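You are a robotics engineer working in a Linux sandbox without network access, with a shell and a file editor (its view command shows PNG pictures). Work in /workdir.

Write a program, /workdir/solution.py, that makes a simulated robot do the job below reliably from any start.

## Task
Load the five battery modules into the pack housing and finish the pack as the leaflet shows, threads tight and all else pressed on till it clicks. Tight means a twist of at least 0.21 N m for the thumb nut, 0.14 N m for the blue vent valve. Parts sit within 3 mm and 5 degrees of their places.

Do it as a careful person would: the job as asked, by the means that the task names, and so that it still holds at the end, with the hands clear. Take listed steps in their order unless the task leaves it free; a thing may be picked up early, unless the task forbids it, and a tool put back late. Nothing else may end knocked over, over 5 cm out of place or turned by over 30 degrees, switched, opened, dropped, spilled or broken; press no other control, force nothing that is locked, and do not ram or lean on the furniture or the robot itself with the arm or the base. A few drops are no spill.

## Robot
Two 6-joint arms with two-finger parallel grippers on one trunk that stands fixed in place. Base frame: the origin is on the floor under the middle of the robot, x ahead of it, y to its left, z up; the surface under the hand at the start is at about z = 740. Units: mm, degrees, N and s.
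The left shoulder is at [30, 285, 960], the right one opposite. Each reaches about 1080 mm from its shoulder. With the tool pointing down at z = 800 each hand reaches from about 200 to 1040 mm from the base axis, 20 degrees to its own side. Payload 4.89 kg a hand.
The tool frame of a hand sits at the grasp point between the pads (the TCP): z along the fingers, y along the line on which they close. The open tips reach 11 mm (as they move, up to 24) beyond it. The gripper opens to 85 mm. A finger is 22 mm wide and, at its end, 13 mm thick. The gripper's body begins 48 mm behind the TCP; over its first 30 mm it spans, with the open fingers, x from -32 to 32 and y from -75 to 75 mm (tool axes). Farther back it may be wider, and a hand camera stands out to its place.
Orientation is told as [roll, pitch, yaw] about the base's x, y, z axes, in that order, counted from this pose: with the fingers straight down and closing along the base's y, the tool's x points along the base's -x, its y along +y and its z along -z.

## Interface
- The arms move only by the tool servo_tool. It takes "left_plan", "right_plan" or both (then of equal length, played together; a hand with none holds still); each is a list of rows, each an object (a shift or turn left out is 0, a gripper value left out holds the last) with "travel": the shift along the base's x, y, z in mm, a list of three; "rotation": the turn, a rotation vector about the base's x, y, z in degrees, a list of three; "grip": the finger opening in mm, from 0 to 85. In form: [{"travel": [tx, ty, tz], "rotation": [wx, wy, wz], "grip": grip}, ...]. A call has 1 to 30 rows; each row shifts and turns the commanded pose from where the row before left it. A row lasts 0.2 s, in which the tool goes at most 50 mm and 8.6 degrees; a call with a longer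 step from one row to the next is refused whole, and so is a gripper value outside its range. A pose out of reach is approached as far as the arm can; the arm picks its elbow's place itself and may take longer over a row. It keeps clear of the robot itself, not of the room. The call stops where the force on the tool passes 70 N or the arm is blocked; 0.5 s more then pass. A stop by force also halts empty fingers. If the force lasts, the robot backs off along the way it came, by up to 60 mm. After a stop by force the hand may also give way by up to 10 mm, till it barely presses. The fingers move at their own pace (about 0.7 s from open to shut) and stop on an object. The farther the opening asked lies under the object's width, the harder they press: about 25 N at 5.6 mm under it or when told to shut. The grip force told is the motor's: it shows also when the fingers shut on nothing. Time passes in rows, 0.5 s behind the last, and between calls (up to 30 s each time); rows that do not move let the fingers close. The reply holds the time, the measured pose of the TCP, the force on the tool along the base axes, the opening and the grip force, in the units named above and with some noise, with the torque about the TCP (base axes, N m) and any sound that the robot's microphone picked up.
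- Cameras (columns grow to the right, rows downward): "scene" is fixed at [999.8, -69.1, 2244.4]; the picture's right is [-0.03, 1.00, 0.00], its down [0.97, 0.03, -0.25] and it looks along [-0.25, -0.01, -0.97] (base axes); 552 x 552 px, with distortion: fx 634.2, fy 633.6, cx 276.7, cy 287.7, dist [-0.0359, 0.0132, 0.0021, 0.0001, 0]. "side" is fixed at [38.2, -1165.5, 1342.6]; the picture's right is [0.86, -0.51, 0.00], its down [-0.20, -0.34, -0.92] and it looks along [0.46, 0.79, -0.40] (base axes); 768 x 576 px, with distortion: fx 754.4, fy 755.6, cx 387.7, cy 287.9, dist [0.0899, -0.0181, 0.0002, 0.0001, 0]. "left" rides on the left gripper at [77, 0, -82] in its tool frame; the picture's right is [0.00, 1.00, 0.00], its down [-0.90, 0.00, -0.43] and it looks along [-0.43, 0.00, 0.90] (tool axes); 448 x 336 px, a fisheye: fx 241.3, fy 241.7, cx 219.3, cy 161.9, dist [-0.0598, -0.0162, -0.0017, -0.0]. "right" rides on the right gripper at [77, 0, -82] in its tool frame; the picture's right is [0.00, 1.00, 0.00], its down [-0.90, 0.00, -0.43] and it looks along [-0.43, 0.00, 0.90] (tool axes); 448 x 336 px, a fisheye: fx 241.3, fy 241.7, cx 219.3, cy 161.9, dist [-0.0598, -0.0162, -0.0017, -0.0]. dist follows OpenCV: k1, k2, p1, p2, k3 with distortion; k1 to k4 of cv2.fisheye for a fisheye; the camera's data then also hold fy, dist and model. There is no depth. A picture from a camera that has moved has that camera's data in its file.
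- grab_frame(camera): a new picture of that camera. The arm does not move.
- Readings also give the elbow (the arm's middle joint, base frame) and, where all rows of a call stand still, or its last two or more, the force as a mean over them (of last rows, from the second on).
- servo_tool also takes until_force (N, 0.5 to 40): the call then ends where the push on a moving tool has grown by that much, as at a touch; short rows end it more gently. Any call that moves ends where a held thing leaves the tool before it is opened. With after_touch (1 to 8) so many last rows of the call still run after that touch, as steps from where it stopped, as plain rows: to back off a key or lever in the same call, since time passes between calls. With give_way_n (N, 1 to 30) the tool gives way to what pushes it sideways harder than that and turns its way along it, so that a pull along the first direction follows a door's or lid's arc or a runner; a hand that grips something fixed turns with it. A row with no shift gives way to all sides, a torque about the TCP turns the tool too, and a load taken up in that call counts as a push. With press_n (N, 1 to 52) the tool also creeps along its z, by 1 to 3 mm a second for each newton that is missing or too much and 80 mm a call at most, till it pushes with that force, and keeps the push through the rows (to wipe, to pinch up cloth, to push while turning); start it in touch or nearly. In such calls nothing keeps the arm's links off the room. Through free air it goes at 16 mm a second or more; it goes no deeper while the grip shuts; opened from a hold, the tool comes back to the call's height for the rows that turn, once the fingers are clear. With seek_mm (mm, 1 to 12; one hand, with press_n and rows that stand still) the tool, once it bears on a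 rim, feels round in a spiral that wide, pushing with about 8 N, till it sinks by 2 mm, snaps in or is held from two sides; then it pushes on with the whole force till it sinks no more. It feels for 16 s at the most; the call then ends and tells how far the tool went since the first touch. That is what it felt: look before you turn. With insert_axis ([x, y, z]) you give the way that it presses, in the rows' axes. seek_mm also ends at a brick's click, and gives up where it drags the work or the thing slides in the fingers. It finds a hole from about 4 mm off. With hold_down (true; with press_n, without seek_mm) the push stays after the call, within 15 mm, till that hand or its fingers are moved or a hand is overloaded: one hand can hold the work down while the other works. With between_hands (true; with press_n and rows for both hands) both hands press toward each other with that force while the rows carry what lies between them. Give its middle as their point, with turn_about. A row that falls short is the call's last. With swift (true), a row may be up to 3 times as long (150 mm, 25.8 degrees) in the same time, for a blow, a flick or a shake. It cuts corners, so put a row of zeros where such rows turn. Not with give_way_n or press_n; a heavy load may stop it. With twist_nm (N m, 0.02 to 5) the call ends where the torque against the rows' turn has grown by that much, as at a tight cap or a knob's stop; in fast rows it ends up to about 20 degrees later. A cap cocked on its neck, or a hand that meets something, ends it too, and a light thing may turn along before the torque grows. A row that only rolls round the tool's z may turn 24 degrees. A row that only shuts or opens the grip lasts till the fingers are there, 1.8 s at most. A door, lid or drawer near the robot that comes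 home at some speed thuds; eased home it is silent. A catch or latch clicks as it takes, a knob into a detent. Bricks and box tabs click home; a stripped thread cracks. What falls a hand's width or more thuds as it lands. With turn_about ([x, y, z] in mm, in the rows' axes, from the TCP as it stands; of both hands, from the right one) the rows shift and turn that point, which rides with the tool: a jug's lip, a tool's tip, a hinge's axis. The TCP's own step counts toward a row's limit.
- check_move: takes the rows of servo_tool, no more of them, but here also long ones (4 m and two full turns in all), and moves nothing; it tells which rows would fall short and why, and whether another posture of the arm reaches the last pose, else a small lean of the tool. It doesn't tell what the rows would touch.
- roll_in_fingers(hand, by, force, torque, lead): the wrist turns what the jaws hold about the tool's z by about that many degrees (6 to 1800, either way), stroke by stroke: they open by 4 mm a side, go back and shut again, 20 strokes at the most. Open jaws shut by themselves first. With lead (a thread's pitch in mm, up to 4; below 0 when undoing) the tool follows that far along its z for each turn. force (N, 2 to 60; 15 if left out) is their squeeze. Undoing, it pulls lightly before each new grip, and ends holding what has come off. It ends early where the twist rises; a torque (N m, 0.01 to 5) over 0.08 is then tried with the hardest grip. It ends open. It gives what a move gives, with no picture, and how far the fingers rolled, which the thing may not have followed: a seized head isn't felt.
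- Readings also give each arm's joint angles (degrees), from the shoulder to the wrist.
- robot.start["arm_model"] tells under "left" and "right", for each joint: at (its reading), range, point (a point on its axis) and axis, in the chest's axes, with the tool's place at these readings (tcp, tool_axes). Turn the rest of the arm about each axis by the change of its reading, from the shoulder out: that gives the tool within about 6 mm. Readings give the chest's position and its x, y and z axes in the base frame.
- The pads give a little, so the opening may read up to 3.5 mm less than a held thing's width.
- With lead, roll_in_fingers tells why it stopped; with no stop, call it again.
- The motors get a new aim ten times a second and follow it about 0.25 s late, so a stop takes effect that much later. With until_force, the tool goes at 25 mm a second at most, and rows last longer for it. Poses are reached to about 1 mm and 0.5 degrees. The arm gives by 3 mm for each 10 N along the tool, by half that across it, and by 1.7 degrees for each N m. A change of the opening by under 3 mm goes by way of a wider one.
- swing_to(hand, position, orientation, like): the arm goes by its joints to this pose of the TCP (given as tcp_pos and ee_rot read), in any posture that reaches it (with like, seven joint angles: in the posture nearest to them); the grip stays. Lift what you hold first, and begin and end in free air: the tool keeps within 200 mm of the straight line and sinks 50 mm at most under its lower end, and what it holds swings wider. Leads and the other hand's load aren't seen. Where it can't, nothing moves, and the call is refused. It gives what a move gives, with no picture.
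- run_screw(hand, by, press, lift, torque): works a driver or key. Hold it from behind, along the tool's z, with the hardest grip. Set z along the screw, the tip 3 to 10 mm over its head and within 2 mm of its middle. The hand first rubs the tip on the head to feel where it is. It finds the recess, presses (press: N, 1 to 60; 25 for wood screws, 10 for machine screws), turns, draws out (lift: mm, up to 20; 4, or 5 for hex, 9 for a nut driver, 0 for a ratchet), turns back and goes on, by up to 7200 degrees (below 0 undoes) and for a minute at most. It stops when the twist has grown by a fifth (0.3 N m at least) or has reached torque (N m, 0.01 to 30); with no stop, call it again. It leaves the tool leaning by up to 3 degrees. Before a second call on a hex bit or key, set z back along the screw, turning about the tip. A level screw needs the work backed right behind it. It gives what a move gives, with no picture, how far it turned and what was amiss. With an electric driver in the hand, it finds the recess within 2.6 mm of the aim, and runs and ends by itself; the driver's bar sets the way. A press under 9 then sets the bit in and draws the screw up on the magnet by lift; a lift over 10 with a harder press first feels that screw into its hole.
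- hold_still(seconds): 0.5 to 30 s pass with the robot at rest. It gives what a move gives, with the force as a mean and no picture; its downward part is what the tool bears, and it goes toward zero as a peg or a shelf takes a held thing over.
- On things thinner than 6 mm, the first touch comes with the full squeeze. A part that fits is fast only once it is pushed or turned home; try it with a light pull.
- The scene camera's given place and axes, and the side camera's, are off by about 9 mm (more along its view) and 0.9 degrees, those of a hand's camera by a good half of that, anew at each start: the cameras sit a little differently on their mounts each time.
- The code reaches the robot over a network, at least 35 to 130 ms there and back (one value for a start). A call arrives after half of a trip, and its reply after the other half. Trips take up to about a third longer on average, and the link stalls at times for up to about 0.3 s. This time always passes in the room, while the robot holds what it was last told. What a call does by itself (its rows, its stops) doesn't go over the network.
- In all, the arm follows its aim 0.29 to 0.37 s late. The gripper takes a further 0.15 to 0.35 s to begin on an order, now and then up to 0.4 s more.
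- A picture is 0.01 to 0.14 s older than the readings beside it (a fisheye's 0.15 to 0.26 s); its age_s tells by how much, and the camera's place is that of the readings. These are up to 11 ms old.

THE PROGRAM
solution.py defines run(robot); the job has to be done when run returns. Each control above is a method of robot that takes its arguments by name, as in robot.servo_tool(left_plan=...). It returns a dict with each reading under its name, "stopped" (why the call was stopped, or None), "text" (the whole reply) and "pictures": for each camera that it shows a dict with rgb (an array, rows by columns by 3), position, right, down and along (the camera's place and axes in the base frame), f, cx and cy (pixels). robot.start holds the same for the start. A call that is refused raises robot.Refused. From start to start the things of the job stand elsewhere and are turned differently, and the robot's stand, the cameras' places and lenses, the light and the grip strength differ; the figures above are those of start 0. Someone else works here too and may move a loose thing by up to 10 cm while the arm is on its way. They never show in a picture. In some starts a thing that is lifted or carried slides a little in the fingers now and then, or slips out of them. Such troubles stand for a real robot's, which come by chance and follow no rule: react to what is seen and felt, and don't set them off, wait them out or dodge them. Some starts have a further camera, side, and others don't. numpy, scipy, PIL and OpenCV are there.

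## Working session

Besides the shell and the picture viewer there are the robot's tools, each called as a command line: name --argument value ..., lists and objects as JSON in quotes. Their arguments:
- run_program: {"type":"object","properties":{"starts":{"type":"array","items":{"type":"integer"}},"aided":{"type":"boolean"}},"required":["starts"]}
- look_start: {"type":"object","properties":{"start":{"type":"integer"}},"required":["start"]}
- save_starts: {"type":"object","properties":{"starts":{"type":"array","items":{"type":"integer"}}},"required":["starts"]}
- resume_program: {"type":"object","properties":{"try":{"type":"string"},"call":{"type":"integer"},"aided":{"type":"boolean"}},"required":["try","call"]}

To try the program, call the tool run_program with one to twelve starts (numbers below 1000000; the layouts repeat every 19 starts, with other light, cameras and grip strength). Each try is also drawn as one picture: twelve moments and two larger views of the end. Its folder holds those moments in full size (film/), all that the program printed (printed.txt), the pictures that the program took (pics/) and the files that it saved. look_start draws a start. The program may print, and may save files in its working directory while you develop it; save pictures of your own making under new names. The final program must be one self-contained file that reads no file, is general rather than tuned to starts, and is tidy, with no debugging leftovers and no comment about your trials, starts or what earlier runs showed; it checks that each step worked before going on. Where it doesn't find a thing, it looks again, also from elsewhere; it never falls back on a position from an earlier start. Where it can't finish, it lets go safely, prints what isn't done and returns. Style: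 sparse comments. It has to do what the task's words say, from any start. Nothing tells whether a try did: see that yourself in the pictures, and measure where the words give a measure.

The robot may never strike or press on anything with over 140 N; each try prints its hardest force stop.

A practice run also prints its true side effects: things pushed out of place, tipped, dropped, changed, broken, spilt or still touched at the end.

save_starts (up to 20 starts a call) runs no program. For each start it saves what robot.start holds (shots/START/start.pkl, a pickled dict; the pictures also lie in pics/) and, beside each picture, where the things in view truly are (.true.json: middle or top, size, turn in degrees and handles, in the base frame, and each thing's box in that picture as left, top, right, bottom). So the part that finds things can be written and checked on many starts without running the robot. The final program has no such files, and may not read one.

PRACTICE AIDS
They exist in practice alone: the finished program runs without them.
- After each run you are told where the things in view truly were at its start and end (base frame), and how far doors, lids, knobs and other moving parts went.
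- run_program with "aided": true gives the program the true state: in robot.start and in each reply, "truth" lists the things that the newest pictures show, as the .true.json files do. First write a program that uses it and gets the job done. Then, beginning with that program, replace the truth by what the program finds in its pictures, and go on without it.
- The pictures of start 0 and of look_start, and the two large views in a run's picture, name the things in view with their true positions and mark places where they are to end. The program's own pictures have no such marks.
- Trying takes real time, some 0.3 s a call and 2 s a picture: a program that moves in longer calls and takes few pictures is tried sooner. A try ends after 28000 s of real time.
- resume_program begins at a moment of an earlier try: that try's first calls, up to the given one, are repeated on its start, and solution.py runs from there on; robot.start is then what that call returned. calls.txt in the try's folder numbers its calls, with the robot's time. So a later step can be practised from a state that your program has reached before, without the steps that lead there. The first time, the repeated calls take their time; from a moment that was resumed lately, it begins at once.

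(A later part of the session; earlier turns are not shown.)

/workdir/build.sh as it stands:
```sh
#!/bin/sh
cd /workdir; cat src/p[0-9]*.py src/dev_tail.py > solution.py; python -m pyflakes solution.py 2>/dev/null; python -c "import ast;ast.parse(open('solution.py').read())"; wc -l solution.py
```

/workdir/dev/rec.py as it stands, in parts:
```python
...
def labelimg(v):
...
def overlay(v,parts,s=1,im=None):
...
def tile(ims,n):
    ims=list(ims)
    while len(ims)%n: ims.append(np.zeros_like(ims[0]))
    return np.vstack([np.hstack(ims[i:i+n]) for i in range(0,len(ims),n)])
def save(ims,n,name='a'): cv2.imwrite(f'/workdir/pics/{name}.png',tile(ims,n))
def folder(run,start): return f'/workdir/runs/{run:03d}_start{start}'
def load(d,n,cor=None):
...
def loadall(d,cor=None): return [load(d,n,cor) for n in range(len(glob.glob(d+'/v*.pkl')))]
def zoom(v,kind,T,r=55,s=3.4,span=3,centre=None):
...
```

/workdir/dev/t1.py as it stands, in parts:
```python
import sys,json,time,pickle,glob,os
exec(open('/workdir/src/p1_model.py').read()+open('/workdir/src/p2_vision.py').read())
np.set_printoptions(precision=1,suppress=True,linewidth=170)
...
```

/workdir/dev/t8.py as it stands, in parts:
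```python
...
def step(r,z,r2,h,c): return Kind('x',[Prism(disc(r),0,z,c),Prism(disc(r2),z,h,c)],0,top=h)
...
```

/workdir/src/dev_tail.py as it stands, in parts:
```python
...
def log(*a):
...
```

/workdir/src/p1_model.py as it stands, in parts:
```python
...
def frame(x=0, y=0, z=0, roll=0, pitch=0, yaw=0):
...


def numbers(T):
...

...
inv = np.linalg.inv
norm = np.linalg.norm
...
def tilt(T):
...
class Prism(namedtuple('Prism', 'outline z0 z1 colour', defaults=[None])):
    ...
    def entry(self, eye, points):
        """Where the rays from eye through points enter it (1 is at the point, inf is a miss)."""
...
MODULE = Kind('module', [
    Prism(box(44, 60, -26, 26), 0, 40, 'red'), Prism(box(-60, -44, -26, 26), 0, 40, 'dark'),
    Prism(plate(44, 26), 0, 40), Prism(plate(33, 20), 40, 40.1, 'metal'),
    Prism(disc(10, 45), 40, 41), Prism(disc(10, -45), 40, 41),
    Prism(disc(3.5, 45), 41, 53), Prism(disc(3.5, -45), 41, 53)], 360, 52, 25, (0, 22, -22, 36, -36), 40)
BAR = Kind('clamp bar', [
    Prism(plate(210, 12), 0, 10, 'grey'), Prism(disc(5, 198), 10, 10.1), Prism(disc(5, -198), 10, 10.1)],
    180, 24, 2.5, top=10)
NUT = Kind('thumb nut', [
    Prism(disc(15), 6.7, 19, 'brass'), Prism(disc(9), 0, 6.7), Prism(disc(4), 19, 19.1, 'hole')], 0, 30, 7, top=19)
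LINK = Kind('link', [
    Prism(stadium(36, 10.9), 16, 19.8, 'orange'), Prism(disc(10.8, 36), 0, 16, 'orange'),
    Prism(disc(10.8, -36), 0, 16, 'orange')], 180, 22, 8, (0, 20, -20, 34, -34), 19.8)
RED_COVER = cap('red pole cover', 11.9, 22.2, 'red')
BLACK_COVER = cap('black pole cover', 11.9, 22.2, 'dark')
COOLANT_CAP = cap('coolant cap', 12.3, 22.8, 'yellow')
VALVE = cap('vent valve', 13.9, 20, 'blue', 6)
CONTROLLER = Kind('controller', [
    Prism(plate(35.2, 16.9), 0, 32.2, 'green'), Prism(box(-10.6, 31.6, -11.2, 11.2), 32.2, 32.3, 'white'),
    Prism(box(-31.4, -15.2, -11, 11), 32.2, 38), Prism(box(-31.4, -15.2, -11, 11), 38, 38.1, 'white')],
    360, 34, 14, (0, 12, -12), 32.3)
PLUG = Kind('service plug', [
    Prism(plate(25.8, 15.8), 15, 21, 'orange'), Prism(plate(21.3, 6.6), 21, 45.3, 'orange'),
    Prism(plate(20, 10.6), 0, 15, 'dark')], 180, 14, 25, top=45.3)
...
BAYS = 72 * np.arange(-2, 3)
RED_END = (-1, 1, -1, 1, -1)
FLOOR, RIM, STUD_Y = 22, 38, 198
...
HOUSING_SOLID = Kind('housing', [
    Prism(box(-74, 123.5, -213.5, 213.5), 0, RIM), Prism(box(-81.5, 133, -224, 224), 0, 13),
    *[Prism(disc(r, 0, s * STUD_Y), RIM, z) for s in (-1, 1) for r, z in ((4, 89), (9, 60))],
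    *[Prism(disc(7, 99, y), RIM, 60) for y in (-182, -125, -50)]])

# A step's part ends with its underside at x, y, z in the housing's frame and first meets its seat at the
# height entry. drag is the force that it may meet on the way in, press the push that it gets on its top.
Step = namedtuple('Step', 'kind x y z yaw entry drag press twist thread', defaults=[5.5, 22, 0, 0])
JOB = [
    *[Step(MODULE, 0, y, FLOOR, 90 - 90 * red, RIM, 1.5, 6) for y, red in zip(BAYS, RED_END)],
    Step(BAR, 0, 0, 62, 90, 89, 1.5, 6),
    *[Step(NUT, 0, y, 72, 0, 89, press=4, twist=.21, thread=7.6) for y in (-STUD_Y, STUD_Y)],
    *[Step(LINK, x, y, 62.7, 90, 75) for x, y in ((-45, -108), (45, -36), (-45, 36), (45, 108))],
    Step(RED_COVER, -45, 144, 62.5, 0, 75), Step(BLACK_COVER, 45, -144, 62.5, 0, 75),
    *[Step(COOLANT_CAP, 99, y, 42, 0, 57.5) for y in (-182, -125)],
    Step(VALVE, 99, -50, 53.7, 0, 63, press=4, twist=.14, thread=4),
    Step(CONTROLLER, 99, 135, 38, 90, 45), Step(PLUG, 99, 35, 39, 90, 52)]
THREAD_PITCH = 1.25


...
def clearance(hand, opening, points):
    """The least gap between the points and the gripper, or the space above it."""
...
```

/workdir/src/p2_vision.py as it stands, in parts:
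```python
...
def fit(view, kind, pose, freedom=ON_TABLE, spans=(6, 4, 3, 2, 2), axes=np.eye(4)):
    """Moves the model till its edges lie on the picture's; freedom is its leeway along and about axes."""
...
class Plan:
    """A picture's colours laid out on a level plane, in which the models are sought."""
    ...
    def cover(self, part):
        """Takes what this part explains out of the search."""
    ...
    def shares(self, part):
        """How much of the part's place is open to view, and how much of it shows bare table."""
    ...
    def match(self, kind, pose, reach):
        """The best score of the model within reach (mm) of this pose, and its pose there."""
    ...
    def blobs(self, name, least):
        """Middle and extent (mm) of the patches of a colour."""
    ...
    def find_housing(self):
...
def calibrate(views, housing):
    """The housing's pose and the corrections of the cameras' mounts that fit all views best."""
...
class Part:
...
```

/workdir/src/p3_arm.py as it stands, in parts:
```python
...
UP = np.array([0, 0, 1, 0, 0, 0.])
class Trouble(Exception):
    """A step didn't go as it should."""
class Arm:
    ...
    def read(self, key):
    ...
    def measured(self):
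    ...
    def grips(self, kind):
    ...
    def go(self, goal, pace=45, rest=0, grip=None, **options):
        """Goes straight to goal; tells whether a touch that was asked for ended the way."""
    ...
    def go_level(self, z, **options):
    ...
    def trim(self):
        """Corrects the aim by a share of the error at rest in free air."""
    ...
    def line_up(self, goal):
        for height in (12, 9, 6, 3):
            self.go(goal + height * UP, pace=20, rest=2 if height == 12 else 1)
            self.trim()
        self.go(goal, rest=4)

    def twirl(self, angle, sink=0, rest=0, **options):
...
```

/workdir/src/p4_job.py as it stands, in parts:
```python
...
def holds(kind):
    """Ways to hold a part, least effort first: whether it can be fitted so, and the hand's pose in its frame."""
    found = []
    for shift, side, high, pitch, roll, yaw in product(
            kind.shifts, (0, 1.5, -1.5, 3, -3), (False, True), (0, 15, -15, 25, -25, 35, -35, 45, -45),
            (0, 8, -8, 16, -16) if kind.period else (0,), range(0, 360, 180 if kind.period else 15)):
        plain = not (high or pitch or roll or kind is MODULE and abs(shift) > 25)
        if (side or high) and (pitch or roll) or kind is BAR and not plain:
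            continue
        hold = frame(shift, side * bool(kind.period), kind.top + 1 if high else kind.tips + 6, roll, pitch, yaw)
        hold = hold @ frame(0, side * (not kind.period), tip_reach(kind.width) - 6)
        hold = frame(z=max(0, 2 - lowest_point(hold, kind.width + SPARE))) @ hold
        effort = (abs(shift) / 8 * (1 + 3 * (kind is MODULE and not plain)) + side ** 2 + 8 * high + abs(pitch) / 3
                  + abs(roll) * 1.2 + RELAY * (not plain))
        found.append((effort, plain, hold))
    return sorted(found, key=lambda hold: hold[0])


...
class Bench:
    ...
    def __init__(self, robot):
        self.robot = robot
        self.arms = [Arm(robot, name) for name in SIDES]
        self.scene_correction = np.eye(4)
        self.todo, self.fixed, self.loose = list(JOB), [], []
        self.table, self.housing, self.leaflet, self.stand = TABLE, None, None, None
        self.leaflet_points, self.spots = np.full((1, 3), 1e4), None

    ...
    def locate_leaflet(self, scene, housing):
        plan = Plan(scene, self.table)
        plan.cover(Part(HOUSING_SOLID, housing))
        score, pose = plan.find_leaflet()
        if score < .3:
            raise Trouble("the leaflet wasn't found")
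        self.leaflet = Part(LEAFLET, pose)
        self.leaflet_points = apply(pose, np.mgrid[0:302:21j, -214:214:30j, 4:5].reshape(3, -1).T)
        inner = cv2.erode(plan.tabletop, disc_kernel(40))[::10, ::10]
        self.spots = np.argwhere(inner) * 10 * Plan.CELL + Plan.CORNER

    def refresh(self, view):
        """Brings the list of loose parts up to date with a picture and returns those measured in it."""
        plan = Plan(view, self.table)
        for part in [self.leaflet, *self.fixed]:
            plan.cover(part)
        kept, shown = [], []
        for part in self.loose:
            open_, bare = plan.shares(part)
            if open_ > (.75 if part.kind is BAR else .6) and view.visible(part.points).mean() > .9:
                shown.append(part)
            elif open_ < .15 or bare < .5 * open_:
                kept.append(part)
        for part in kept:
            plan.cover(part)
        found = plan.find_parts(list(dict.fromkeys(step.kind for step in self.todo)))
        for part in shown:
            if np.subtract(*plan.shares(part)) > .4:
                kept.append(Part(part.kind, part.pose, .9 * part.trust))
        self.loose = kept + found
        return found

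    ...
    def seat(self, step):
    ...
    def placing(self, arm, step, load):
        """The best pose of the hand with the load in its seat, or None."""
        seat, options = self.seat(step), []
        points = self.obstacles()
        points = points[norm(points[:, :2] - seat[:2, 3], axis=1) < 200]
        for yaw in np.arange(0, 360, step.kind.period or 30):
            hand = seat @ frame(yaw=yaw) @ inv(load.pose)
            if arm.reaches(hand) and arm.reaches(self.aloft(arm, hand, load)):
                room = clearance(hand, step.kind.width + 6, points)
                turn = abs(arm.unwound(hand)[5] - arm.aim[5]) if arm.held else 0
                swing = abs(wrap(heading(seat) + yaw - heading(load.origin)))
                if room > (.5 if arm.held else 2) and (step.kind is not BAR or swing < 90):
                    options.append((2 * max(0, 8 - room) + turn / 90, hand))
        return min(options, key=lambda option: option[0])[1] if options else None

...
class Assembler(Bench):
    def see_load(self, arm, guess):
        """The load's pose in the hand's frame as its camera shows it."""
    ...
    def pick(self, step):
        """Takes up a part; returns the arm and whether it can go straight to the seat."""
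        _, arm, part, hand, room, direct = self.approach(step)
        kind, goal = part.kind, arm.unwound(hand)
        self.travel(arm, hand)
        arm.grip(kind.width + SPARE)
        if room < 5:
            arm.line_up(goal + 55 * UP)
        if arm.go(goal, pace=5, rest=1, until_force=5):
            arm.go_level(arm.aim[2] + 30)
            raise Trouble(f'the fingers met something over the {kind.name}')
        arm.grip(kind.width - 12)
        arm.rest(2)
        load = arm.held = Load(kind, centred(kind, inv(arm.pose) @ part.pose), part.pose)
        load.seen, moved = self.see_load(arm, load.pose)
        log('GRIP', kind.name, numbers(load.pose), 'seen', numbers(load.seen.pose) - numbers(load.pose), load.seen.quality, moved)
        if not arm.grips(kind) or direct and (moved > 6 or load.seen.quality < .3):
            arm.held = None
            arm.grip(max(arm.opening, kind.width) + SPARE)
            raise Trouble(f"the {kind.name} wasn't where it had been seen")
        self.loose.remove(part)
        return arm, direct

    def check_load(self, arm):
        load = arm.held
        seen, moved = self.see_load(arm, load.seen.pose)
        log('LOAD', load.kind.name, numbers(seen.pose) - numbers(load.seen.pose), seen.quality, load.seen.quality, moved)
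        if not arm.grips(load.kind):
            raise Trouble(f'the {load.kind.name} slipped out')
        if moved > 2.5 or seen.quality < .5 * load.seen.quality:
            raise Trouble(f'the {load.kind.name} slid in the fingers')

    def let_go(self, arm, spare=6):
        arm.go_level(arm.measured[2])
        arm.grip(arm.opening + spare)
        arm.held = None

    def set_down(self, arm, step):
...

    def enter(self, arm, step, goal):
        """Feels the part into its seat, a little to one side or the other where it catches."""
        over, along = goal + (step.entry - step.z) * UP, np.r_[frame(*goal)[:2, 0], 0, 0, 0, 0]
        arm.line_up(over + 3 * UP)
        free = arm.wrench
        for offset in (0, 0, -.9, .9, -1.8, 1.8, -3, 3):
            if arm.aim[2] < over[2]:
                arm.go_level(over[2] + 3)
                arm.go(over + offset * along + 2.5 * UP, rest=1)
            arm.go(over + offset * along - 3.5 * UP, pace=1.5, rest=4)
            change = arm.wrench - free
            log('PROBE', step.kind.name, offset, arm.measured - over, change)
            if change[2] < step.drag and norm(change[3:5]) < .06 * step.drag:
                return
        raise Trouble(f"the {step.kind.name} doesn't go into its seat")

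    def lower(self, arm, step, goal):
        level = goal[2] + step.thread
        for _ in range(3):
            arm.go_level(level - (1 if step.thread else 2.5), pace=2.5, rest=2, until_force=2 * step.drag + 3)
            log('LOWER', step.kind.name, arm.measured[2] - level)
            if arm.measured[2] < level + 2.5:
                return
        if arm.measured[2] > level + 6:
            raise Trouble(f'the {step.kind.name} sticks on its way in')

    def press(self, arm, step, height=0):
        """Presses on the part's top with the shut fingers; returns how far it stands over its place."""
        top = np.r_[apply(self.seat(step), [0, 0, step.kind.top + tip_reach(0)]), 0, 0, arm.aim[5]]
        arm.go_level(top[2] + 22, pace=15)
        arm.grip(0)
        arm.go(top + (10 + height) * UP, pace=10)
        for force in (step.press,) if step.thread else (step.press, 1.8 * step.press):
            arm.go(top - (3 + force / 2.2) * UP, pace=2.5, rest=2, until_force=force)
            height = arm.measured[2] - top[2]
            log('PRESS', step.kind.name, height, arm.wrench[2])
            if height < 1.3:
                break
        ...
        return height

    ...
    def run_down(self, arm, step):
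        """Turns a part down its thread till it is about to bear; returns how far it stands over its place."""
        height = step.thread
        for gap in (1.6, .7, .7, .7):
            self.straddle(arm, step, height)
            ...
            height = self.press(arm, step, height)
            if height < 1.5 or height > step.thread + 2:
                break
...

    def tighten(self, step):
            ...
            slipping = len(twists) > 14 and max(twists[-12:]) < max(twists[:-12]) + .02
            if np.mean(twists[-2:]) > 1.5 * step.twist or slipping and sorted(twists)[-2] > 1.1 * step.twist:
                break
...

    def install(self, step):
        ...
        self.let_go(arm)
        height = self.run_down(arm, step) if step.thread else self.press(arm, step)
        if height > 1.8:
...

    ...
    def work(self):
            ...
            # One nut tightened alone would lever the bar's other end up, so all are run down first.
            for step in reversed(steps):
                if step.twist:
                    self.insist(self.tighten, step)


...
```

```bash
cd /workdir; for s in 1 12 2 5 6 9; do grep 'TIGHT thumb' runs/017_start$s/log.txt | tail -1 | tr -d ' ' | sed 's/0\./\./g' | rev | cut -c1-150 | rev; grep -o 'heard: [a-z ,]*' runs/017_start$s/log.txt | sort | uniq -c | tr '\n' ' '; grep 'GRIP' -B3 runs/017_start$s/log.txt | head -2 | tail -1 | awk '{print $NF}'; done; for s in 1 2 5 6 9 12; do echo == $s; grep -v '^   #' runs/017_start$s/log.txt | grep -B1 -A1 'TROUBLE' | grep -v 'TROUBLE the link wasn.t seen\|^--' | sed 's/0\.0,/0,/g' | cut -c1-135; done
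```

```text
      8 heard: snap       2 heard: snap  42.0
     10 heard: snap       1 heard: thud       1 heard: thud  42.1
      7 heard: snap       3 heard: snap  20.0
      7 heard: snap       3 heard: snap  38.8
      7 heard: snap       3 heard: snap  34.9
      3 heard: snap 41.9
== 1
GRIP link [0.18, 0, -32.17, 0, -0.3, 0.0] seen [0, 0, -0, -0, 0, -0.0] 0.0 0.0
TROUBLE the link wasn't where it had been seen
GRIP link [-1.37, 0, -32.37, 0, 0.1, 180.0] seen [0.16, 0.03, -0.29, 0.01, -0.84, -0.05] 0.88 0.78
== 2
LOAD module [1.95, 0.05, -1.15, 0, 4.28, -0.0] 0.77 0.94 3.73
TROUBLE the module slid in the fingers
GRIP module [-22.74, 0, -45.21, 0, 0, 180.0] seen [1.39, 0.19, -0.61, 0.02, 2.02, -0.12] 0.89 1.58
LOAD module [-1.72, 0.35, 0.16, 0.03, -0.11, -0.16] 0.64 0.89 3.8
TROUBLE the module slid in the fingers
GRIP module [-21.92, 0, -45.64, 0, 0.1, 180.0] seen [0.52, 0.53, -0.17, 0.04, 0.71, -0.13] 1.0 1.64
LOAD module [1.79, 0.12, -2.12, 0.02, 3.9, -359.94] 0.6 0.87 5.3
TROUBLE the module slid in the fingers
GRIP module [-1.58, 0, -46.19, 0, -0.4, 180.0] seen [0.81, 0.22, -1.33, 0.03, 0.46, -359.97] 0.87 0.84
GRIP link [0.64, 0, -32.7, 0, 0.3, -180.0] seen [0, -0, 0, 0, 0, 0.0] 0.0 0.0
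TROUBLE the link wasn't where it had been seen
GRIP link [-0.6, 0, -31.5, 0, -0.1, 180.0] seen [-0.18, 0.28, -0.3, 0.03, -0.76, -359.97] 0.93 0.81
== 5
LOAD module [-6.19, -0.29, 0.23, 0.01, -6.08, 0.15] 0.44 0.84 4.42
TROUBLE the module slid in the fingers
GRIP module [0.5, 0, -45.24, 0, -0.1, 0.0] seen [0.41, 0.24, -1.65, -0.02, 0.64, -0.03] 0.97 1.21
LOAD red pole cover [1.66, 0.14, -0.82, 0, -1.71, 0.0] 0.33 0.88 0.96
TROUBLE the red pole cover slid in the fingers
GRIP red pole cover [-0.67, 0, -33.44, 0.1, 0.17, 30.0] seen [0.03, 0.15, 0.32, -0.1, -0.17, -0.0] 0.91 0.43
LOAD coolant cap [0.86, 0.09, 1.27, -0.02, 0.7, 0.0] 0.97 1.0 3.16
TROUBLE the coolant cap slid in the fingers
GRIP coolant cap [0.39, 0, -32.44, -0, -0.1, 0.2] seen [-0.62, 0.18, 1.03, 0.01, 0.79, -0.0] 0.93 0.77
== 6
PROBE module 3 [-1.32, -0.53, -1.9, -0.1, -0.1, 0.08] [2.1, 0.1, 5.1, 0, 0.19, -0.01]
TROUBLE the module doesn't go into its seat
GRIP module [-1.06, 0, -46.7, 0, 0, 0.0] seen [-0.05, 0.21, -1.38, -0, 0.9, 0.04] 1.0 1.08
PROBE module 3 [2.66, 0.57, -1.0, -0.1, -0.2, 0.18] [-1.9, -0.7, 5.3, -0.06, -0.21, 0.0]
TROUBLE the module doesn't go into its seat
GRIP module [0.55, 0, -46.3, 0, 0.2, 0.0] seen [0.64, 0.47, -1.51, -0.02, 0.26, -0.02] 1.0 1.18
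PROBE module 3 [-3.41, -0.74, -1.38, 0.1, -0.5, -0.32] [0, 2.4, 6.1, 0, 0.34, -0.08]
TROUBLE the module doesn't go into its seat
GRIP module [22.68, 0, -45.8, 0, 0.5, 0.0] seen [0.15, 0.1, -1.6, -0.03, 0.52, -0.05] 0.98 0.55
LOAD red pole cover [0.04, -0.02, 0.5, -0.38, 0.01, -0.0] 0.42 1.0 0.8
TROUBLE the red pole cover slid in the fingers
GRIP red pole cover [1.86, 0, -33.31, -0.17, -0.1, -120.2] seen [-0.36, 0.04, 0.75, -0.69, -0.39, 0.0] 0.84 0.62
LOAD red pole cover [0.31, 0.07, -0.07, 0.4, 0.21, -0.0] 0.3 0.84 0.26
TROUBLE the red pole cover slid in the fingers
GRIP red pole cover [-0.01, 0, -33.7, 0.09, 0.05, -120.0] seen [-0.31, 0.03, 0.62, -0.43, -0.23, 0.0] 0.93 0.43
LOAD red pole cover [0.4, 0.09, 0.3, 0.04, 0.03, -0.0] 0.43 0.93 0.97
TROUBLE the red pole cover slid in the fingers
GRIP red pole cover [-0.71, 0, -30.5, -0.17, 0.1, 120.2] seen [-0.79, -0.21, 0.66, 0.78, -0.47, -0.0] 0.92 0.46
GRIP service plug [0.2, 0, -49.0, 0, -0.1, 0.0] seen [0, 0, 0, 0, 0, 0.0] 0.0 0.0
TROUBLE the service plug wasn't where it had been seen
GRIP service plug [-0.19, 0, -50.4, 0, -0.1, 0.0] seen [0.85, -0.04, 0.05, -0, -0.01, 0.01] 0.6 1.4
== 9
PRESS module -0.14 0.8
TROUBLE the fingers met something over the module
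GRIP module [-0.97, 0, -44.97, 0, -0.1, 0.0] seen [0.46, 0.36, -1.31, -0.07, 0.35, -0.01] 0.98 1.14
PRESS link 0.36 1.1
== 12
GRIP module [-22.11, 0, -46.06, 0, -0.3, -180.0] seen [0.84, 0.1, -0.29, -0.01, 1.25, 0.07] 0.86 0.91
TROUBLE stopped in row 2 (right hand): the held thing left the tool; the commanded pose is now the measured one
DROP module [713.79, -307.49, 840.5, -0.1, -0.2, -75.9]
GRIP module [22.8, 0, -45.73, 0, -0.1, 0.0] seen [1.32, 0.31, -1.85, -0.08, 0.28, 0.04] 1.0 1.28
TROUBLE stopped in row 3 (left hand): the held thing left the tool; the commanded pose is now the measured one
DROP module [581.01, 357.67, 840.03, -0.2, 0, -96.9]
LOAD module [0.24, -0.07, -3.02, -0.02, -0.79, 0.06] 0.61 0.92 3.56
TROUBLE the module slid in the fingers
GRIP module [-0.19, 0, -44.87, 0, 0.2, 0.0] seen [0.3, 0.23, -1.28, -0.07, 0.4, 0.16] 1.0 0.88
GRIP module [-21.14, 0, -46.21, 0, -0.1, 0.0] seen [0.64, 0.12, -0.36, 0, -0.8, 0.08] 0.86 0.61
TROUBLE stopped in row 4 (right hand): the held thing left the tool; the commanded pose is now the measured one
DROP module [699.47, -268.02, 840.96, 0, 0.1, -66.1]
LOAD red pole cover [1.08, 0.04, -0.92, -0.01, -1.28, 0.0] 0.44 0.97 0.41
TROUBLE the red pole cover slid in the fingers
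GRIP red pole cover [-0.34, 0, -33.47, 0, 0, 59.9] seen [-0.06, 0.27, 0.13, -0.4, -0.25, 0.0] 0.94 0.55bash: rev: command not found
bash: rev: command not found
bash: rev: command not found
bash: rev: command not found
bash: rev: command not found
bash: rev: command not found
bash: rev: command not found
bash: rev: command not found
bash: rev: command not found
bash: rev: command not found
bash: rev: command not found
bash: rev: command not found
```

```bash
cd /workdir; python - <<'E'
import re
for s in (1,12,2,5,6,9):
    l=[x for x in open(f'runs/017_start{s}/log.txt') if x.startswith('TIGHT thumb')][-1]
    v=eval(l[l.index('['):]); print(s,len(v),' '.join(str(round(100*x)) for x in v[-40:]))
E
grep -v '^   #' runs/017_start6/log.txt | sed 's/0\.0,/0,/g' | cut -c1-135 | sed -n 1,48p
```

```text
1 39 11 11 6 8 14 13 7 16 14 14 12 15 15 14 22 18 15 13 11 18 19 16 15 17 20 22 20 12 21 24 21 21 19 26 22 27 27 33 54
12 48 12 1 12 16 5 12 14 6 12 14 16 11 14 16 11 16 16 11 -3 14 19 13 15 15 13 24 22 19 16 25 21 22 22 22 23 28 26 25 28 41
2 74 16 12 13 17 18 9 13 22 21 16 21 20 15 19 19 17 17 12 9 7 10 5 16 17 22 17 24 27 18 18 15 12 14 8 1 15 23 20 24 19
5 22 15 14 17 19 17 14 18 18 23 17 13 11 18 21 28 26 27 30 25 26 30 54
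6 76 12 9 13 10 13 10 11 13 9 11 11 11 15 11 12 9 14 13 15 14 14 22 17 14 16 19 17 15 16 25 27 23 28 21 33 24 28 21 37 33
9 30 10 9 14 12 9 6 9 9 11 12 12 17 17 11 16 15 19 19 18 15 18 18 18 21 25 20 23 30 23 41
GRIP module [-20.94, 0, -47.71, 0, -0.3, 0.0] seen [0.67, 0.18, -0.04, -0.02, -0.44, 0.0] 0.83 0.91
LOAD module [0.43, -0.07, -0.06, 0, -0.36, -0.01] 0.72 0.83 0.45
PROBE module 0 [0.14, -0.52, -4.2, -0.2, 0.1, -0.22] [-1.4, -0.7, 0.2, 0, 0.02, -0.01]
LOWER module -0.3
PRESS module -0.4 0.5
GRIP module [-0.15, 0, -45.8, 0, 0, 0.0] seen [-0.32, 0.24, -1.02, -0.03, 0.73, 0.11] 1.0 0.68
LOAD module [0.11, 0.12, -0.29, -0.01, -0, 0.11] 0.76 1.0 0.16
PROBE module 0 [0.82, -0.23, -2.9, 0, -0.3, -0.12] [-0.6, 0.6, 3.1, 0.03, -0.09, 0.04]
PROBE module 0 [1.12, -0.33, -2.7, -0.1, -0.2, -0.12] [-2.3, -0.5, 2.9, 0.03, -0.02, 0.06]
PROBE module -0.9 [1.12, -0.53, -3.8, -0.1, 0, -0.12] [1.5, 0.3, 0.6, -0.01, -0.01, 0.03]
LOWER module 0.1
PRESS module -0.4 0.0
GRIP module [0.1, 0, -44.8, 0, 0.4, 0.0] seen [-0.15, 0.25, -1.42, -0.03, 0.68, 0.08] 0.98 0.74
LOAD module [0.29, 0.02, -0.27, 0.01, -0.03, 0.08] 0.65 0.98 0.44
PROBE module 0 [0.38, -0.43, -2.0, 0, 0.1, 0.18] [-1.7, 1.2, 2.0, -0.04, -0.11, 0.0]
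PROBE module 0 [0.38, -0.33, -2.4, 0.1, 0.2, 0.18] [-3.1, 0.9, 3.4, -0.08, -0.14, 0.01]
PROBE module -0.9 [0.08, -0.23, -2.7, 0.1, 0.4, 0.08] [-3.4, 1.0, 5.9, -0.02, -0.18, 0.0]
PROBE module 0.9 [-1.22, -0.53, -2.1, 0, -0, 0.08] [-0.1, 0.4, 2.2, 0.07, 0.07, -0.04]
PROBE module -1.8 [1.08, -0.83, -1.7, 0, -0, -0.02] [-3.8, 1.8, 4.6, 0.01, 0.06, -0.07]
PROBE module 1.8 [-1.32, -1.13, -1.8, 0, 0.1, 0.08] [2.3, 1.1, 4.1, 0.07, 0.04, -0.03]
PROBE module -3 [2.88, -0.53, -0.9, 0, 0.7, 0.08] [-3.1, -0.1, 7.3, 0, -0.33, -0.01]
PROBE module 3 [-1.32, -0.53, -1.9, -0.1, -0.1, 0.08] [2.1, 0.1, 5.1, 0, 0.19, -0.01]
TROUBLE the module doesn't go into its seat
GRIP module [-1.06, 0, -46.7, 0, 0, 0.0] seen [-0.05, 0.21, -1.38, -0, 0.9, 0.04] 1.0 1.08
LOAD module [-1.71, 0.13, -1.69, -0, 2.69, -0.03] 0.52 1.0 1.95
PROBE module 0 [0.85, -0.23, -1.9, 0.1, -0.2, -0.22] [-0.3, 0.3, 0.6, 0.01, 0.01, 0.02]
LOWER module 13.8
LOWER module 5.8
LOWER module 0.3
PRESS module -0.2 1.6
GRIP module [-1.48, 0, -45.8, 0, -0.1, 0.0] seen [0.31, 0.45, -1.42, -0.02, 0.4, 0.02] 0.92 1.07
LOAD module [0.37, 0.15, -0.52, 0, -0.31, 0.09] 0.77 0.92 0.38
PROBE module 0 [-0.14, 0.47, -2.4, -0, -0.1, 0.08] [-0.4, -2.8, 2.5, 0.05, -0.03, -0.03]
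PROBE module 0 [-0.54, 0.97, -2.2, -0.1, -0, -0.02] [0.4, -3.5, 3.8, 0, -0.02, -0.08]
PROBE module -0.9 [-0.44, 0.77, -2.3, -0, -0.1, -0.02] [1.5, -2.7, 5.7, 0.02, -0.03, -0.12]
PROBE module 0.9 [1.26, 0.87, -2.4, -0, -0.2, 0.08] [-1.1, -4.3, 3.5, 0.01, -0.13, -0.07]
PROBE module -1.8 [-1.54, 0.47, -1.5, 0.1, -0, 0.08] [2.9, -2.4, 5.4, 0.1, 0.03, -0.05]
PROBE module 1.8 [1.06, 0.67, -2.7, -0.1, -0.2, 0.18] [-2.1, -1.0, 4.3, -0.08, -0.16, -0.05]
PROBE module -3 [-2.14, 0.77, -0.9, -0.1, 0.7, 0.18] [-1.5, -0.4, 6.7, -0.05, 0.35, 0.0]
PROBE module 3 [2.66, 0.57, -1.0, -0.1, -0.2, 0.18] [-1.9, -0.7, 5.3, -0.06, -0.21, 0.0]
TROUBLE the module doesn't go into its seat
GRIP module [0.55, 0, -46.3, 0, 0.2, 0.0] seen [0.64, 0.47, -1.51, -0.02, 0.26, -0.02] 1.0 1.18
LOAD module [0.33, 0.09, -0.44, 0.02, -0.23, 0.04] 0.82 1.0 0.26
PROBE module 0 [-0.17, -0.13, -2.6, -0.1, 0.2, 0.18] [3.3, 0.9, 4.0, 0.07, 0.09, -0.08]
PROBE module 0 [-0.17, -0.53, -2.8, -0.1, 0.3, 0.18] [2.1, 0.8, 3.8, 0.04, 0.09, -0.04]
PROBE module -0.9 [-0.97, 0.87, -2.2, 0, 0, 0.08] [3.1, 0.4, 4.5, -0.05, 0.04, 0.0]
PROBE module 0.9 [0.03, -0.03, -3.1, 0, 0, 0.08] [0.3, 1.4, 0.5, -0.01, 0.01, 0.03]
LOWER module 0.1
```

```bash
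cd /workdir/dev; grep -n 'TROUBLE the link wasn.t seen' -B26 ../runs/017_start9/log.txt | head -28 | cut -c1-110 | grep -v ' 2 ' | tail -18; cat > t11.py <<'E'
from rec import *
d=folder(17,9); V=loadall(d)
H,cor,q=calibrate(V[:15],frame(535,-30,740)); print(numbers(H),len(V)); pickle.dump((H,cor),open(d+'/cal.pkl','wb'))
V=loadall(d,cor)
v=V[-2]; w=V[-3]
T=frame(433,-203,740,yaw=101)
s=zoom(V[0],LINK,T,r=49.5,s=3.4)
s=cv2.resize(s,(448,336))
save([overlay(v,[(LINK,T)]),labelimg(v),overlay(w,[(LINK,T)]),s],2)
E
python t11.py
```

```text
622-   #560 941.9 r 1 425.5 -191.2 868.3 R -16.2 -24.9 100.4 F 0.7 0.0 0.2 M -0.02 0.02 0.01 g 84.7 0.0 
624-   #562 view 51 right
625-   #563 956.5 r 14 289.3 -540.3 1059.2 R 0.2 -0.1 0.1 F 0.1 -0.5 -0.1 M 0.02 0.01 0.03 g 84.7 0.0 
627-   #565 view 52 scene
628-   #566 970.8 r 11 425.9 -191.8 867.6 R 15.9 24.8 -79.5 F -0.7 1.0 0.6 M 0.04 -0.02 0.01 g 84.7 0.0 
630-   #568 view 53 right
631-   #569 991.7 r 1 426.0 -192.2 868.6 R 16.0 25.0 -79.5 F 0.5 0.7 -0.3 M -0.01 0.03 0.0 g 84.7 0.1 
633-   #571 view 54 right
634-   #572 1005.4 r 11 288.6 -538.9 1061.1 R 0.1 -0.3 0.0 F -0.4 0.9 -0.6 M 0.03 0.0 -0.04 g 84.7 0.0 
636-   #574 view 55 scene
637-   #575 1020.5 r 11 424.6 -190.2 869.8 R 16.0 24.9 -79.7 F 0.0 0.9 0.0 M -0.01 0.0 -0.01 g 84.7 0.0 
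639-   #577 view 56 right
640-   #578 1041.0 r 1 425.5 -191.6 868.8 R 16.0 25.0 -79.3 F 0.1 -0.5 -0.7 M -0.01 0.01 -0.03 g 84.7 0.1 
642-   #580 view 57 right
643-   #581 1055.5 r 11 290.0 -539.1 1060.2 R 0.3 -0.2 0.2 F 0.4 0.1 0.8 M 0.05 -0.01 0.01 g 84.7 0.0 
645-   #583 view 58 scene
646:TROUBLE the link wasn't seen from close by
--
[534.91 -29.92 740.04   0.     0.     0.03] 105Traceback (most recent call last):
  File "/workdir/dev/t11.py", line 9, in <module>
    save([overlay(v,[(LINK,T)]),labelimg(v),overlay(w,[(LINK,T)]),s],2)
    ~~~~^^^^^^^^^^^^^^^^^^^^^^^^^^^^^^^^^^^^^^^^^^^^^^^^^^^^^^^^^^^^^^^
  File "/workdir/dev/rec.py", line 22, in save
    def save(ims,n,name='a'): cv2.imwrite(f'/workdir/pics/{name}.png',tile(ims,n))
                                                                      ~~~~^^^^^^^
  File "/workdir/dev/rec.py", line 21, in tile
    return np.vstack([np.hstack(ims[i:i+n]) for i in range(0,len(ims),n)])
           ~~~~~~~~~^^^^^^^^^^^^^^^^^^^^^^^^^^^^^^^^^^^^^^^^^^^^^^^^^^^^^^
    return _nx.concatenate(arrs, 0, dtype=dtype, casting=casting)
           ~~~~~~~~~~~~~~~^^^^^^^^^^^^^^^^^^^^^^^^^^^^^^^^^^^^^^^
ValueError: all the input array dimensions except for the concatenation axis must match exactly, but along dimension 1, the array at index 0 has size 1104 and the array at index 1 has size 896
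```

View /workdir/pics/a.png

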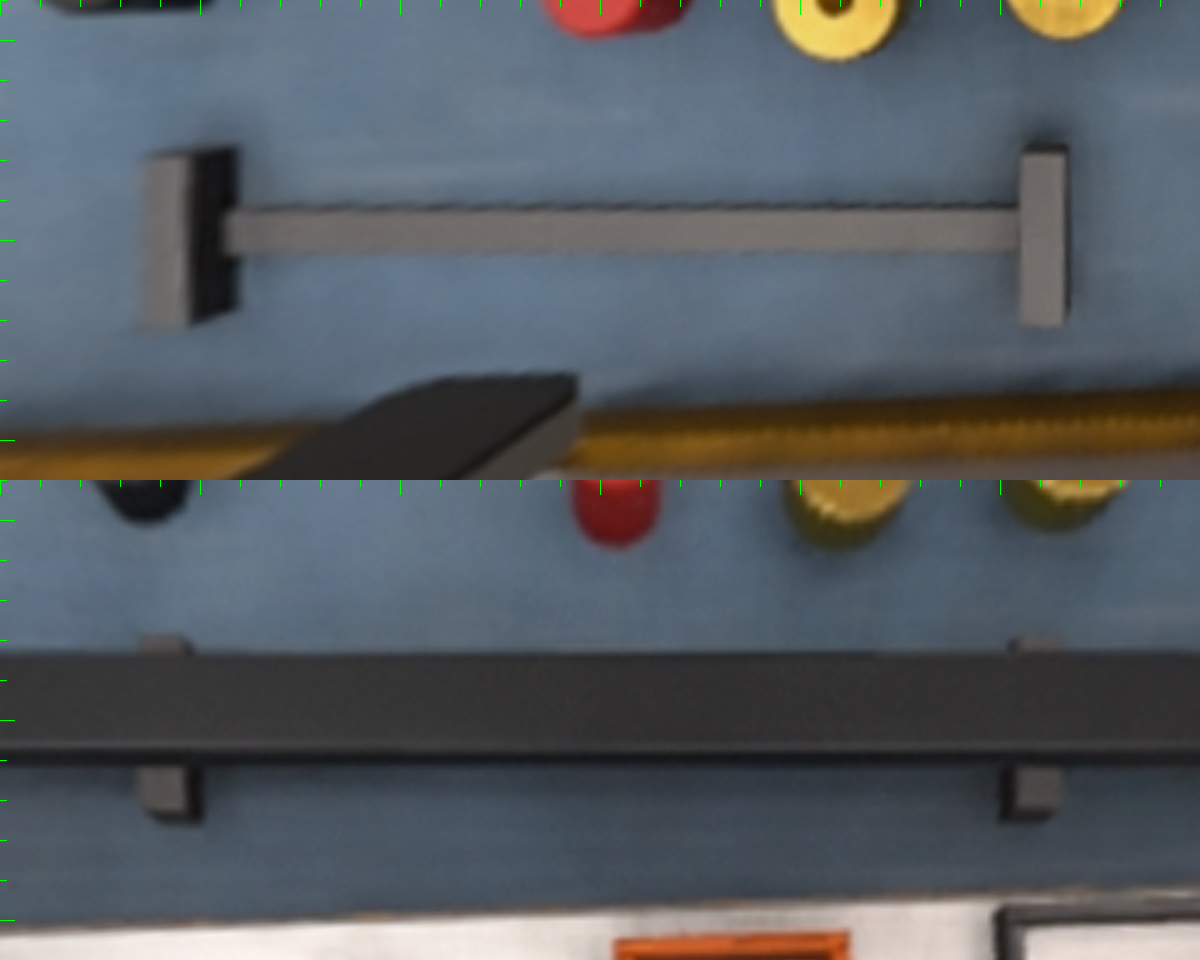

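```bash
cd /workdir/dev; python - <<'E'
s=open('rec.py').read()
s=s.replace("    ims=list(ims)\n","    ims=list(ims); ims=[cv2.resize(i,ims[0].shape[1::-1]) for i in ims]\n")
s+='''def setup(run,st):
    d=folder(run,st)
    if not os.path.exists(d+'/cal.pkl'):
        V=loadall(d); n=next(i for i in range(1,99) if V[i].camera=='right'); n=next(i for i in range(n,99) if V[i].hand is None or V[i].camera=='left' or V[i].hand[2,3]<875 and abs(tilt(V[i].hand))<1 or i==n+7)
        pickle.dump(calibrate(V[:n],Plan(V[0]).find_housing()[1])[:2],open(d+'/cal.pkl','wb'))
    H,cor=pickle.load(open(d+'/cal.pkl','rb')); return d,H,cor
'''
open('rec.py','w').write(s)
E
cat > t11.py <<'E'
from rec import *
d,H,cor=setup(17,9)
v,w,s=load(d,51,cor),load(d,53,cor),load(d,0,cor)
T=frame(433,-203,740,yaw=101)
save([overlay(v,[(LINK,T)]),labelimg(v),overlay(w,[(LINK,T)]),zoom(s,LINK,T,r=49.5,s=3.4)],2)
for u in (v,w):
    p=Plan(u); p.cover(Part(HOUSING_SOLID,H)); print(p.shares(Part(LINK,T)),p.match(LINK,T,4)[0],fit(u,LINK,T).quality,p.blobs('orange',400))
E
python t11.py
```

```text
(0.89903843, 0.0017872346) 0.8644791125041138 0.9565217391304348 []
(0.898451, 0.0003916335) 0.9212961590928082 1.0 []
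```

View /workdir/pics/a.png

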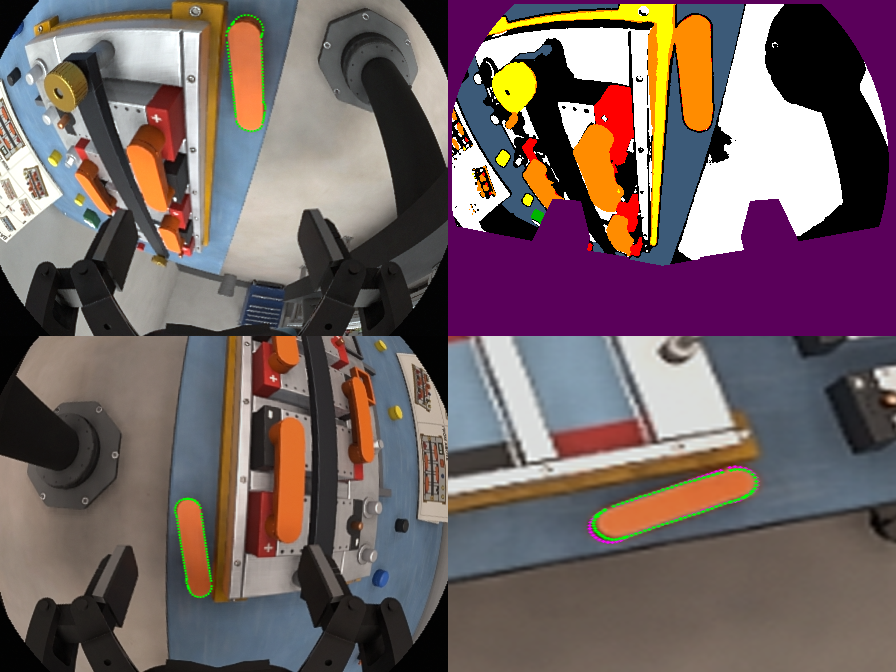

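```bash
cd /workdir; cat > dev/ed.py <<'E'
m,v,a,j='/workdir/src/p1_model.py','/workdir/src/p2_vision.py','/workdir/src/p3_arm.py','/workdir/src/p4_job.py'
def sub(f,a,b,n=1):
    s=open(f).read(); assert s.count(a)==n,(f,a,s.count(a)); open(f,'w').write(s.replace(a,b))
def between(f,a,b,new):
    s=open(f).read(); i=s.index(a); k=s.index(b,i+1) if b else len(s); open(f,'w').write(s[:i]+new+s[k:])
E
python - <<'E'
import sys; sys.path.insert(0,'dev')
from ed import *
sub(m,'360, 52, 25, (0, 22','360, 52, 24, (0, 22')
between(m,"# A step's part ends","THREAD_PITCH",'''# A step's part ends with its underside at x, y, z in the housing's frame and first meets its seat at the
# height entry. drag is the force that it may meet on the way in, press the push that it gets on its top.
# It is let go at release over its place: on top of its thread, or where the fingers would meet a stud.
Step = namedtuple('Step', 'kind x y z yaw entry drag press twist release', defaults=[5.5, 22, 0, 0])
JOB = [
    *[Step(MODULE, 0, y, FLOOR, 90 - 90 * red, RIM, 2, 6, release=7 * (abs(y) > 100)) for y, red in zip(BAYS, RED_END)],
    Step(BAR, 0, 0, 62, 90, 89, 2, 6),
    *[Step(NUT, 0, y, 72, 0, 89, press=4, twist=.21, release=7.6) for y in (-STUD_Y, STUD_Y)],
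    *[Step(LINK, x, y, 62.7, 90, 75) for x, y in ((-45, -108), (45, -36), (-45, 36), (45, 108))],
    Step(RED_COVER, -45, 144, 62.5, 0, 75), Step(BLACK_COVER, 45, -144, 62.5, 0, 75),
    *[Step(COOLANT_CAP, 99, y, 42.5, 0, 57.5) for y in (-182, -125)],
    Step(VALVE, 99, -50, 53.2, 0, 63, press=4, twist=.14, release=4.5),
    Step(CONTROLLER, 99, 135, 38, 90, 45), Step(PLUG, 99, 35, 39, 90, 52)]
''')
sub(a,'''        for height in (12, 9, 6, 3):
            self.go(goal + height * UP, pace=20, rest=2 if height == 12 else 1)
            self.trim()
        self.go(goal, rest=4)
''','''        """Comes down to goal in trimmed steps; returns the mean wrench on the way."""
        wrenches = []
        for height in (9, 6, 3, 0):
            self.go(goal + height * UP, pace=20, rest=2)
            self.trim()
            wrenches.append(self.wrench)
        return np.mean(wrenches, 0)
''')
sub(j,"effort = (abs(shift) / 8 * (1 + 3 * (kind is MODULE and not plain))","effort = (abs(shift) / 8 * (1 + 3 * (kind is MODULE))")
sub(j,"room = clearance(hand, step.kind.width + 6, points)","room = clearance(frame(z=step.release) @ hand, step.kind.width + 6, points)")
sub(j,"        inner = cv2.erode(plan.tabletop","        self.tabletop = plan.tabletop\n        inner = cv2.erode(plan.tabletop")
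sub(j,"self.leaflet_points, self.spots = np.full((1, 3), 1e4), None","self.leaflet_points, self.tabletop, self.spots = np.full((1, 3), 1e4), None, None")
sub(j,'''        plan = Plan(view, self.table)
        for part in [self.leaflet''','''        plan = Plan(view, self.table)
        plan.tabletop |= self.tabletop
        for part in [self.leaflet''')
between(j,"    def check_load(","    def let_go(",'''    def check_load(self, arm):
        """Looks at the load, against another background if need be."""
        load = arm.held
        for rise in (0, 35, 35):
            arm.go_level(arm.aim[2] + rise)
            seen, moved = self.see_load(arm, load.seen.pose)
            log('LOAD', load.kind.name, numbers(inv(load.seen.pose) @ seen.pose), seen.quality, load.seen.quality, moved)
            if not arm.grips(load.kind):
                raise Trouble(f'the {load.kind.name} slipped out')
            if moved < 2.5 and seen.quality > .5 * load.seen.quality:
                return
        raise Trouble(f'the {load.kind.name} slid in the fingers')

''')
between(j,"    def enter(","    def press(",'''    def enter(self, arm, step, goal):
        """Feels the part into its seat. Where it catches, the sideways force tells the way; else it tries about."""
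        over, along = goal + (step.entry - step.z) * UP, frame(*goal)[:2, 0]
        free, offset = arm.line_up(over + 3 * UP), np.zeros(6)
        for blind in (0, -1.2, 1.2, -2.2, 2.2, 0, -3.2, 3.2, 0, 0):
            arm.go(over + offset - 3.5 * UP, pace=1.5, rest=4)
            change = arm.wrench - free
            log('PROBE', step.kind.name, offset[:2], arm.measured - over, change)
            if change[2] < step.drag and norm(change[3:5]) < .06 * step.drag:
                return
            sideways = norm(change[:2])
            offset[:2] = offset[:2] + .7 * change[:2] / sideways if sideways > 1.5 else blind * along
            arm.go_level(over[2] + 3)
            arm.go(over + offset + 2.5 * UP, rest=1)
        raise Trouble(f"the {step.kind.name} doesn't go into its seat")

    def lower(self, arm, step, goal):
        level = goal[2] + step.release
        for _ in range(3):
            arm.go_level(level - (.5 if step.release else 2.5), pace=2.5, rest=2, until_force=2 * step.drag + 3)
            log('LOWER', step.kind.name, arm.measured[2] - level)
            if arm.measured[2] < level + 2.5:
                return
        if step.release or arm.measured[2] > level + 6:
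            raise Trouble(f'the {step.kind.name} sticks on its way in')

''')
sub(j,"(step.press,) if step.thread else","(step.press,) if step.twist else")
sub(j,"height = step.thread\n        for gap in (1.6, .7, .7, .7):","height = step.release\n        for gap in (1.2, -.1, -.1, -.1):")
sub(j,"if height < 1.5 or height > step.thread + 2:","if height < .35 or height > step.release + 2:")
sub(j,"if step.thread else self.press(arm, step)","if step.twist else self.press(arm, step)")
sub(j,"if np.mean(twists[-2:]) > 1.5 * step.twist or","if len(twists) > 1 and min(twists[-2:]) > step.twist + .07 or")
sub(j,'''            for step in reversed(steps):
''','''            for step in steps[::-1] + steps[1:]:
''')
sub(j,"'seen', numbers(load.seen.pose) - numbers(load.pose)","'seen', numbers(inv(load.pose) @ load.seen.pose)")
E
grep -n thread src/p4_job.py; ./build.sh
```

```text
406:        """Lowers the open fingers round a threaded part that stands so far over its place."""
418:            raise Trouble(f'the {step.kind.name} left its thread')
421:        """Turns a part down its thread till it is about to bear; returns how far it stands over its place."""
1353 solution.py
```

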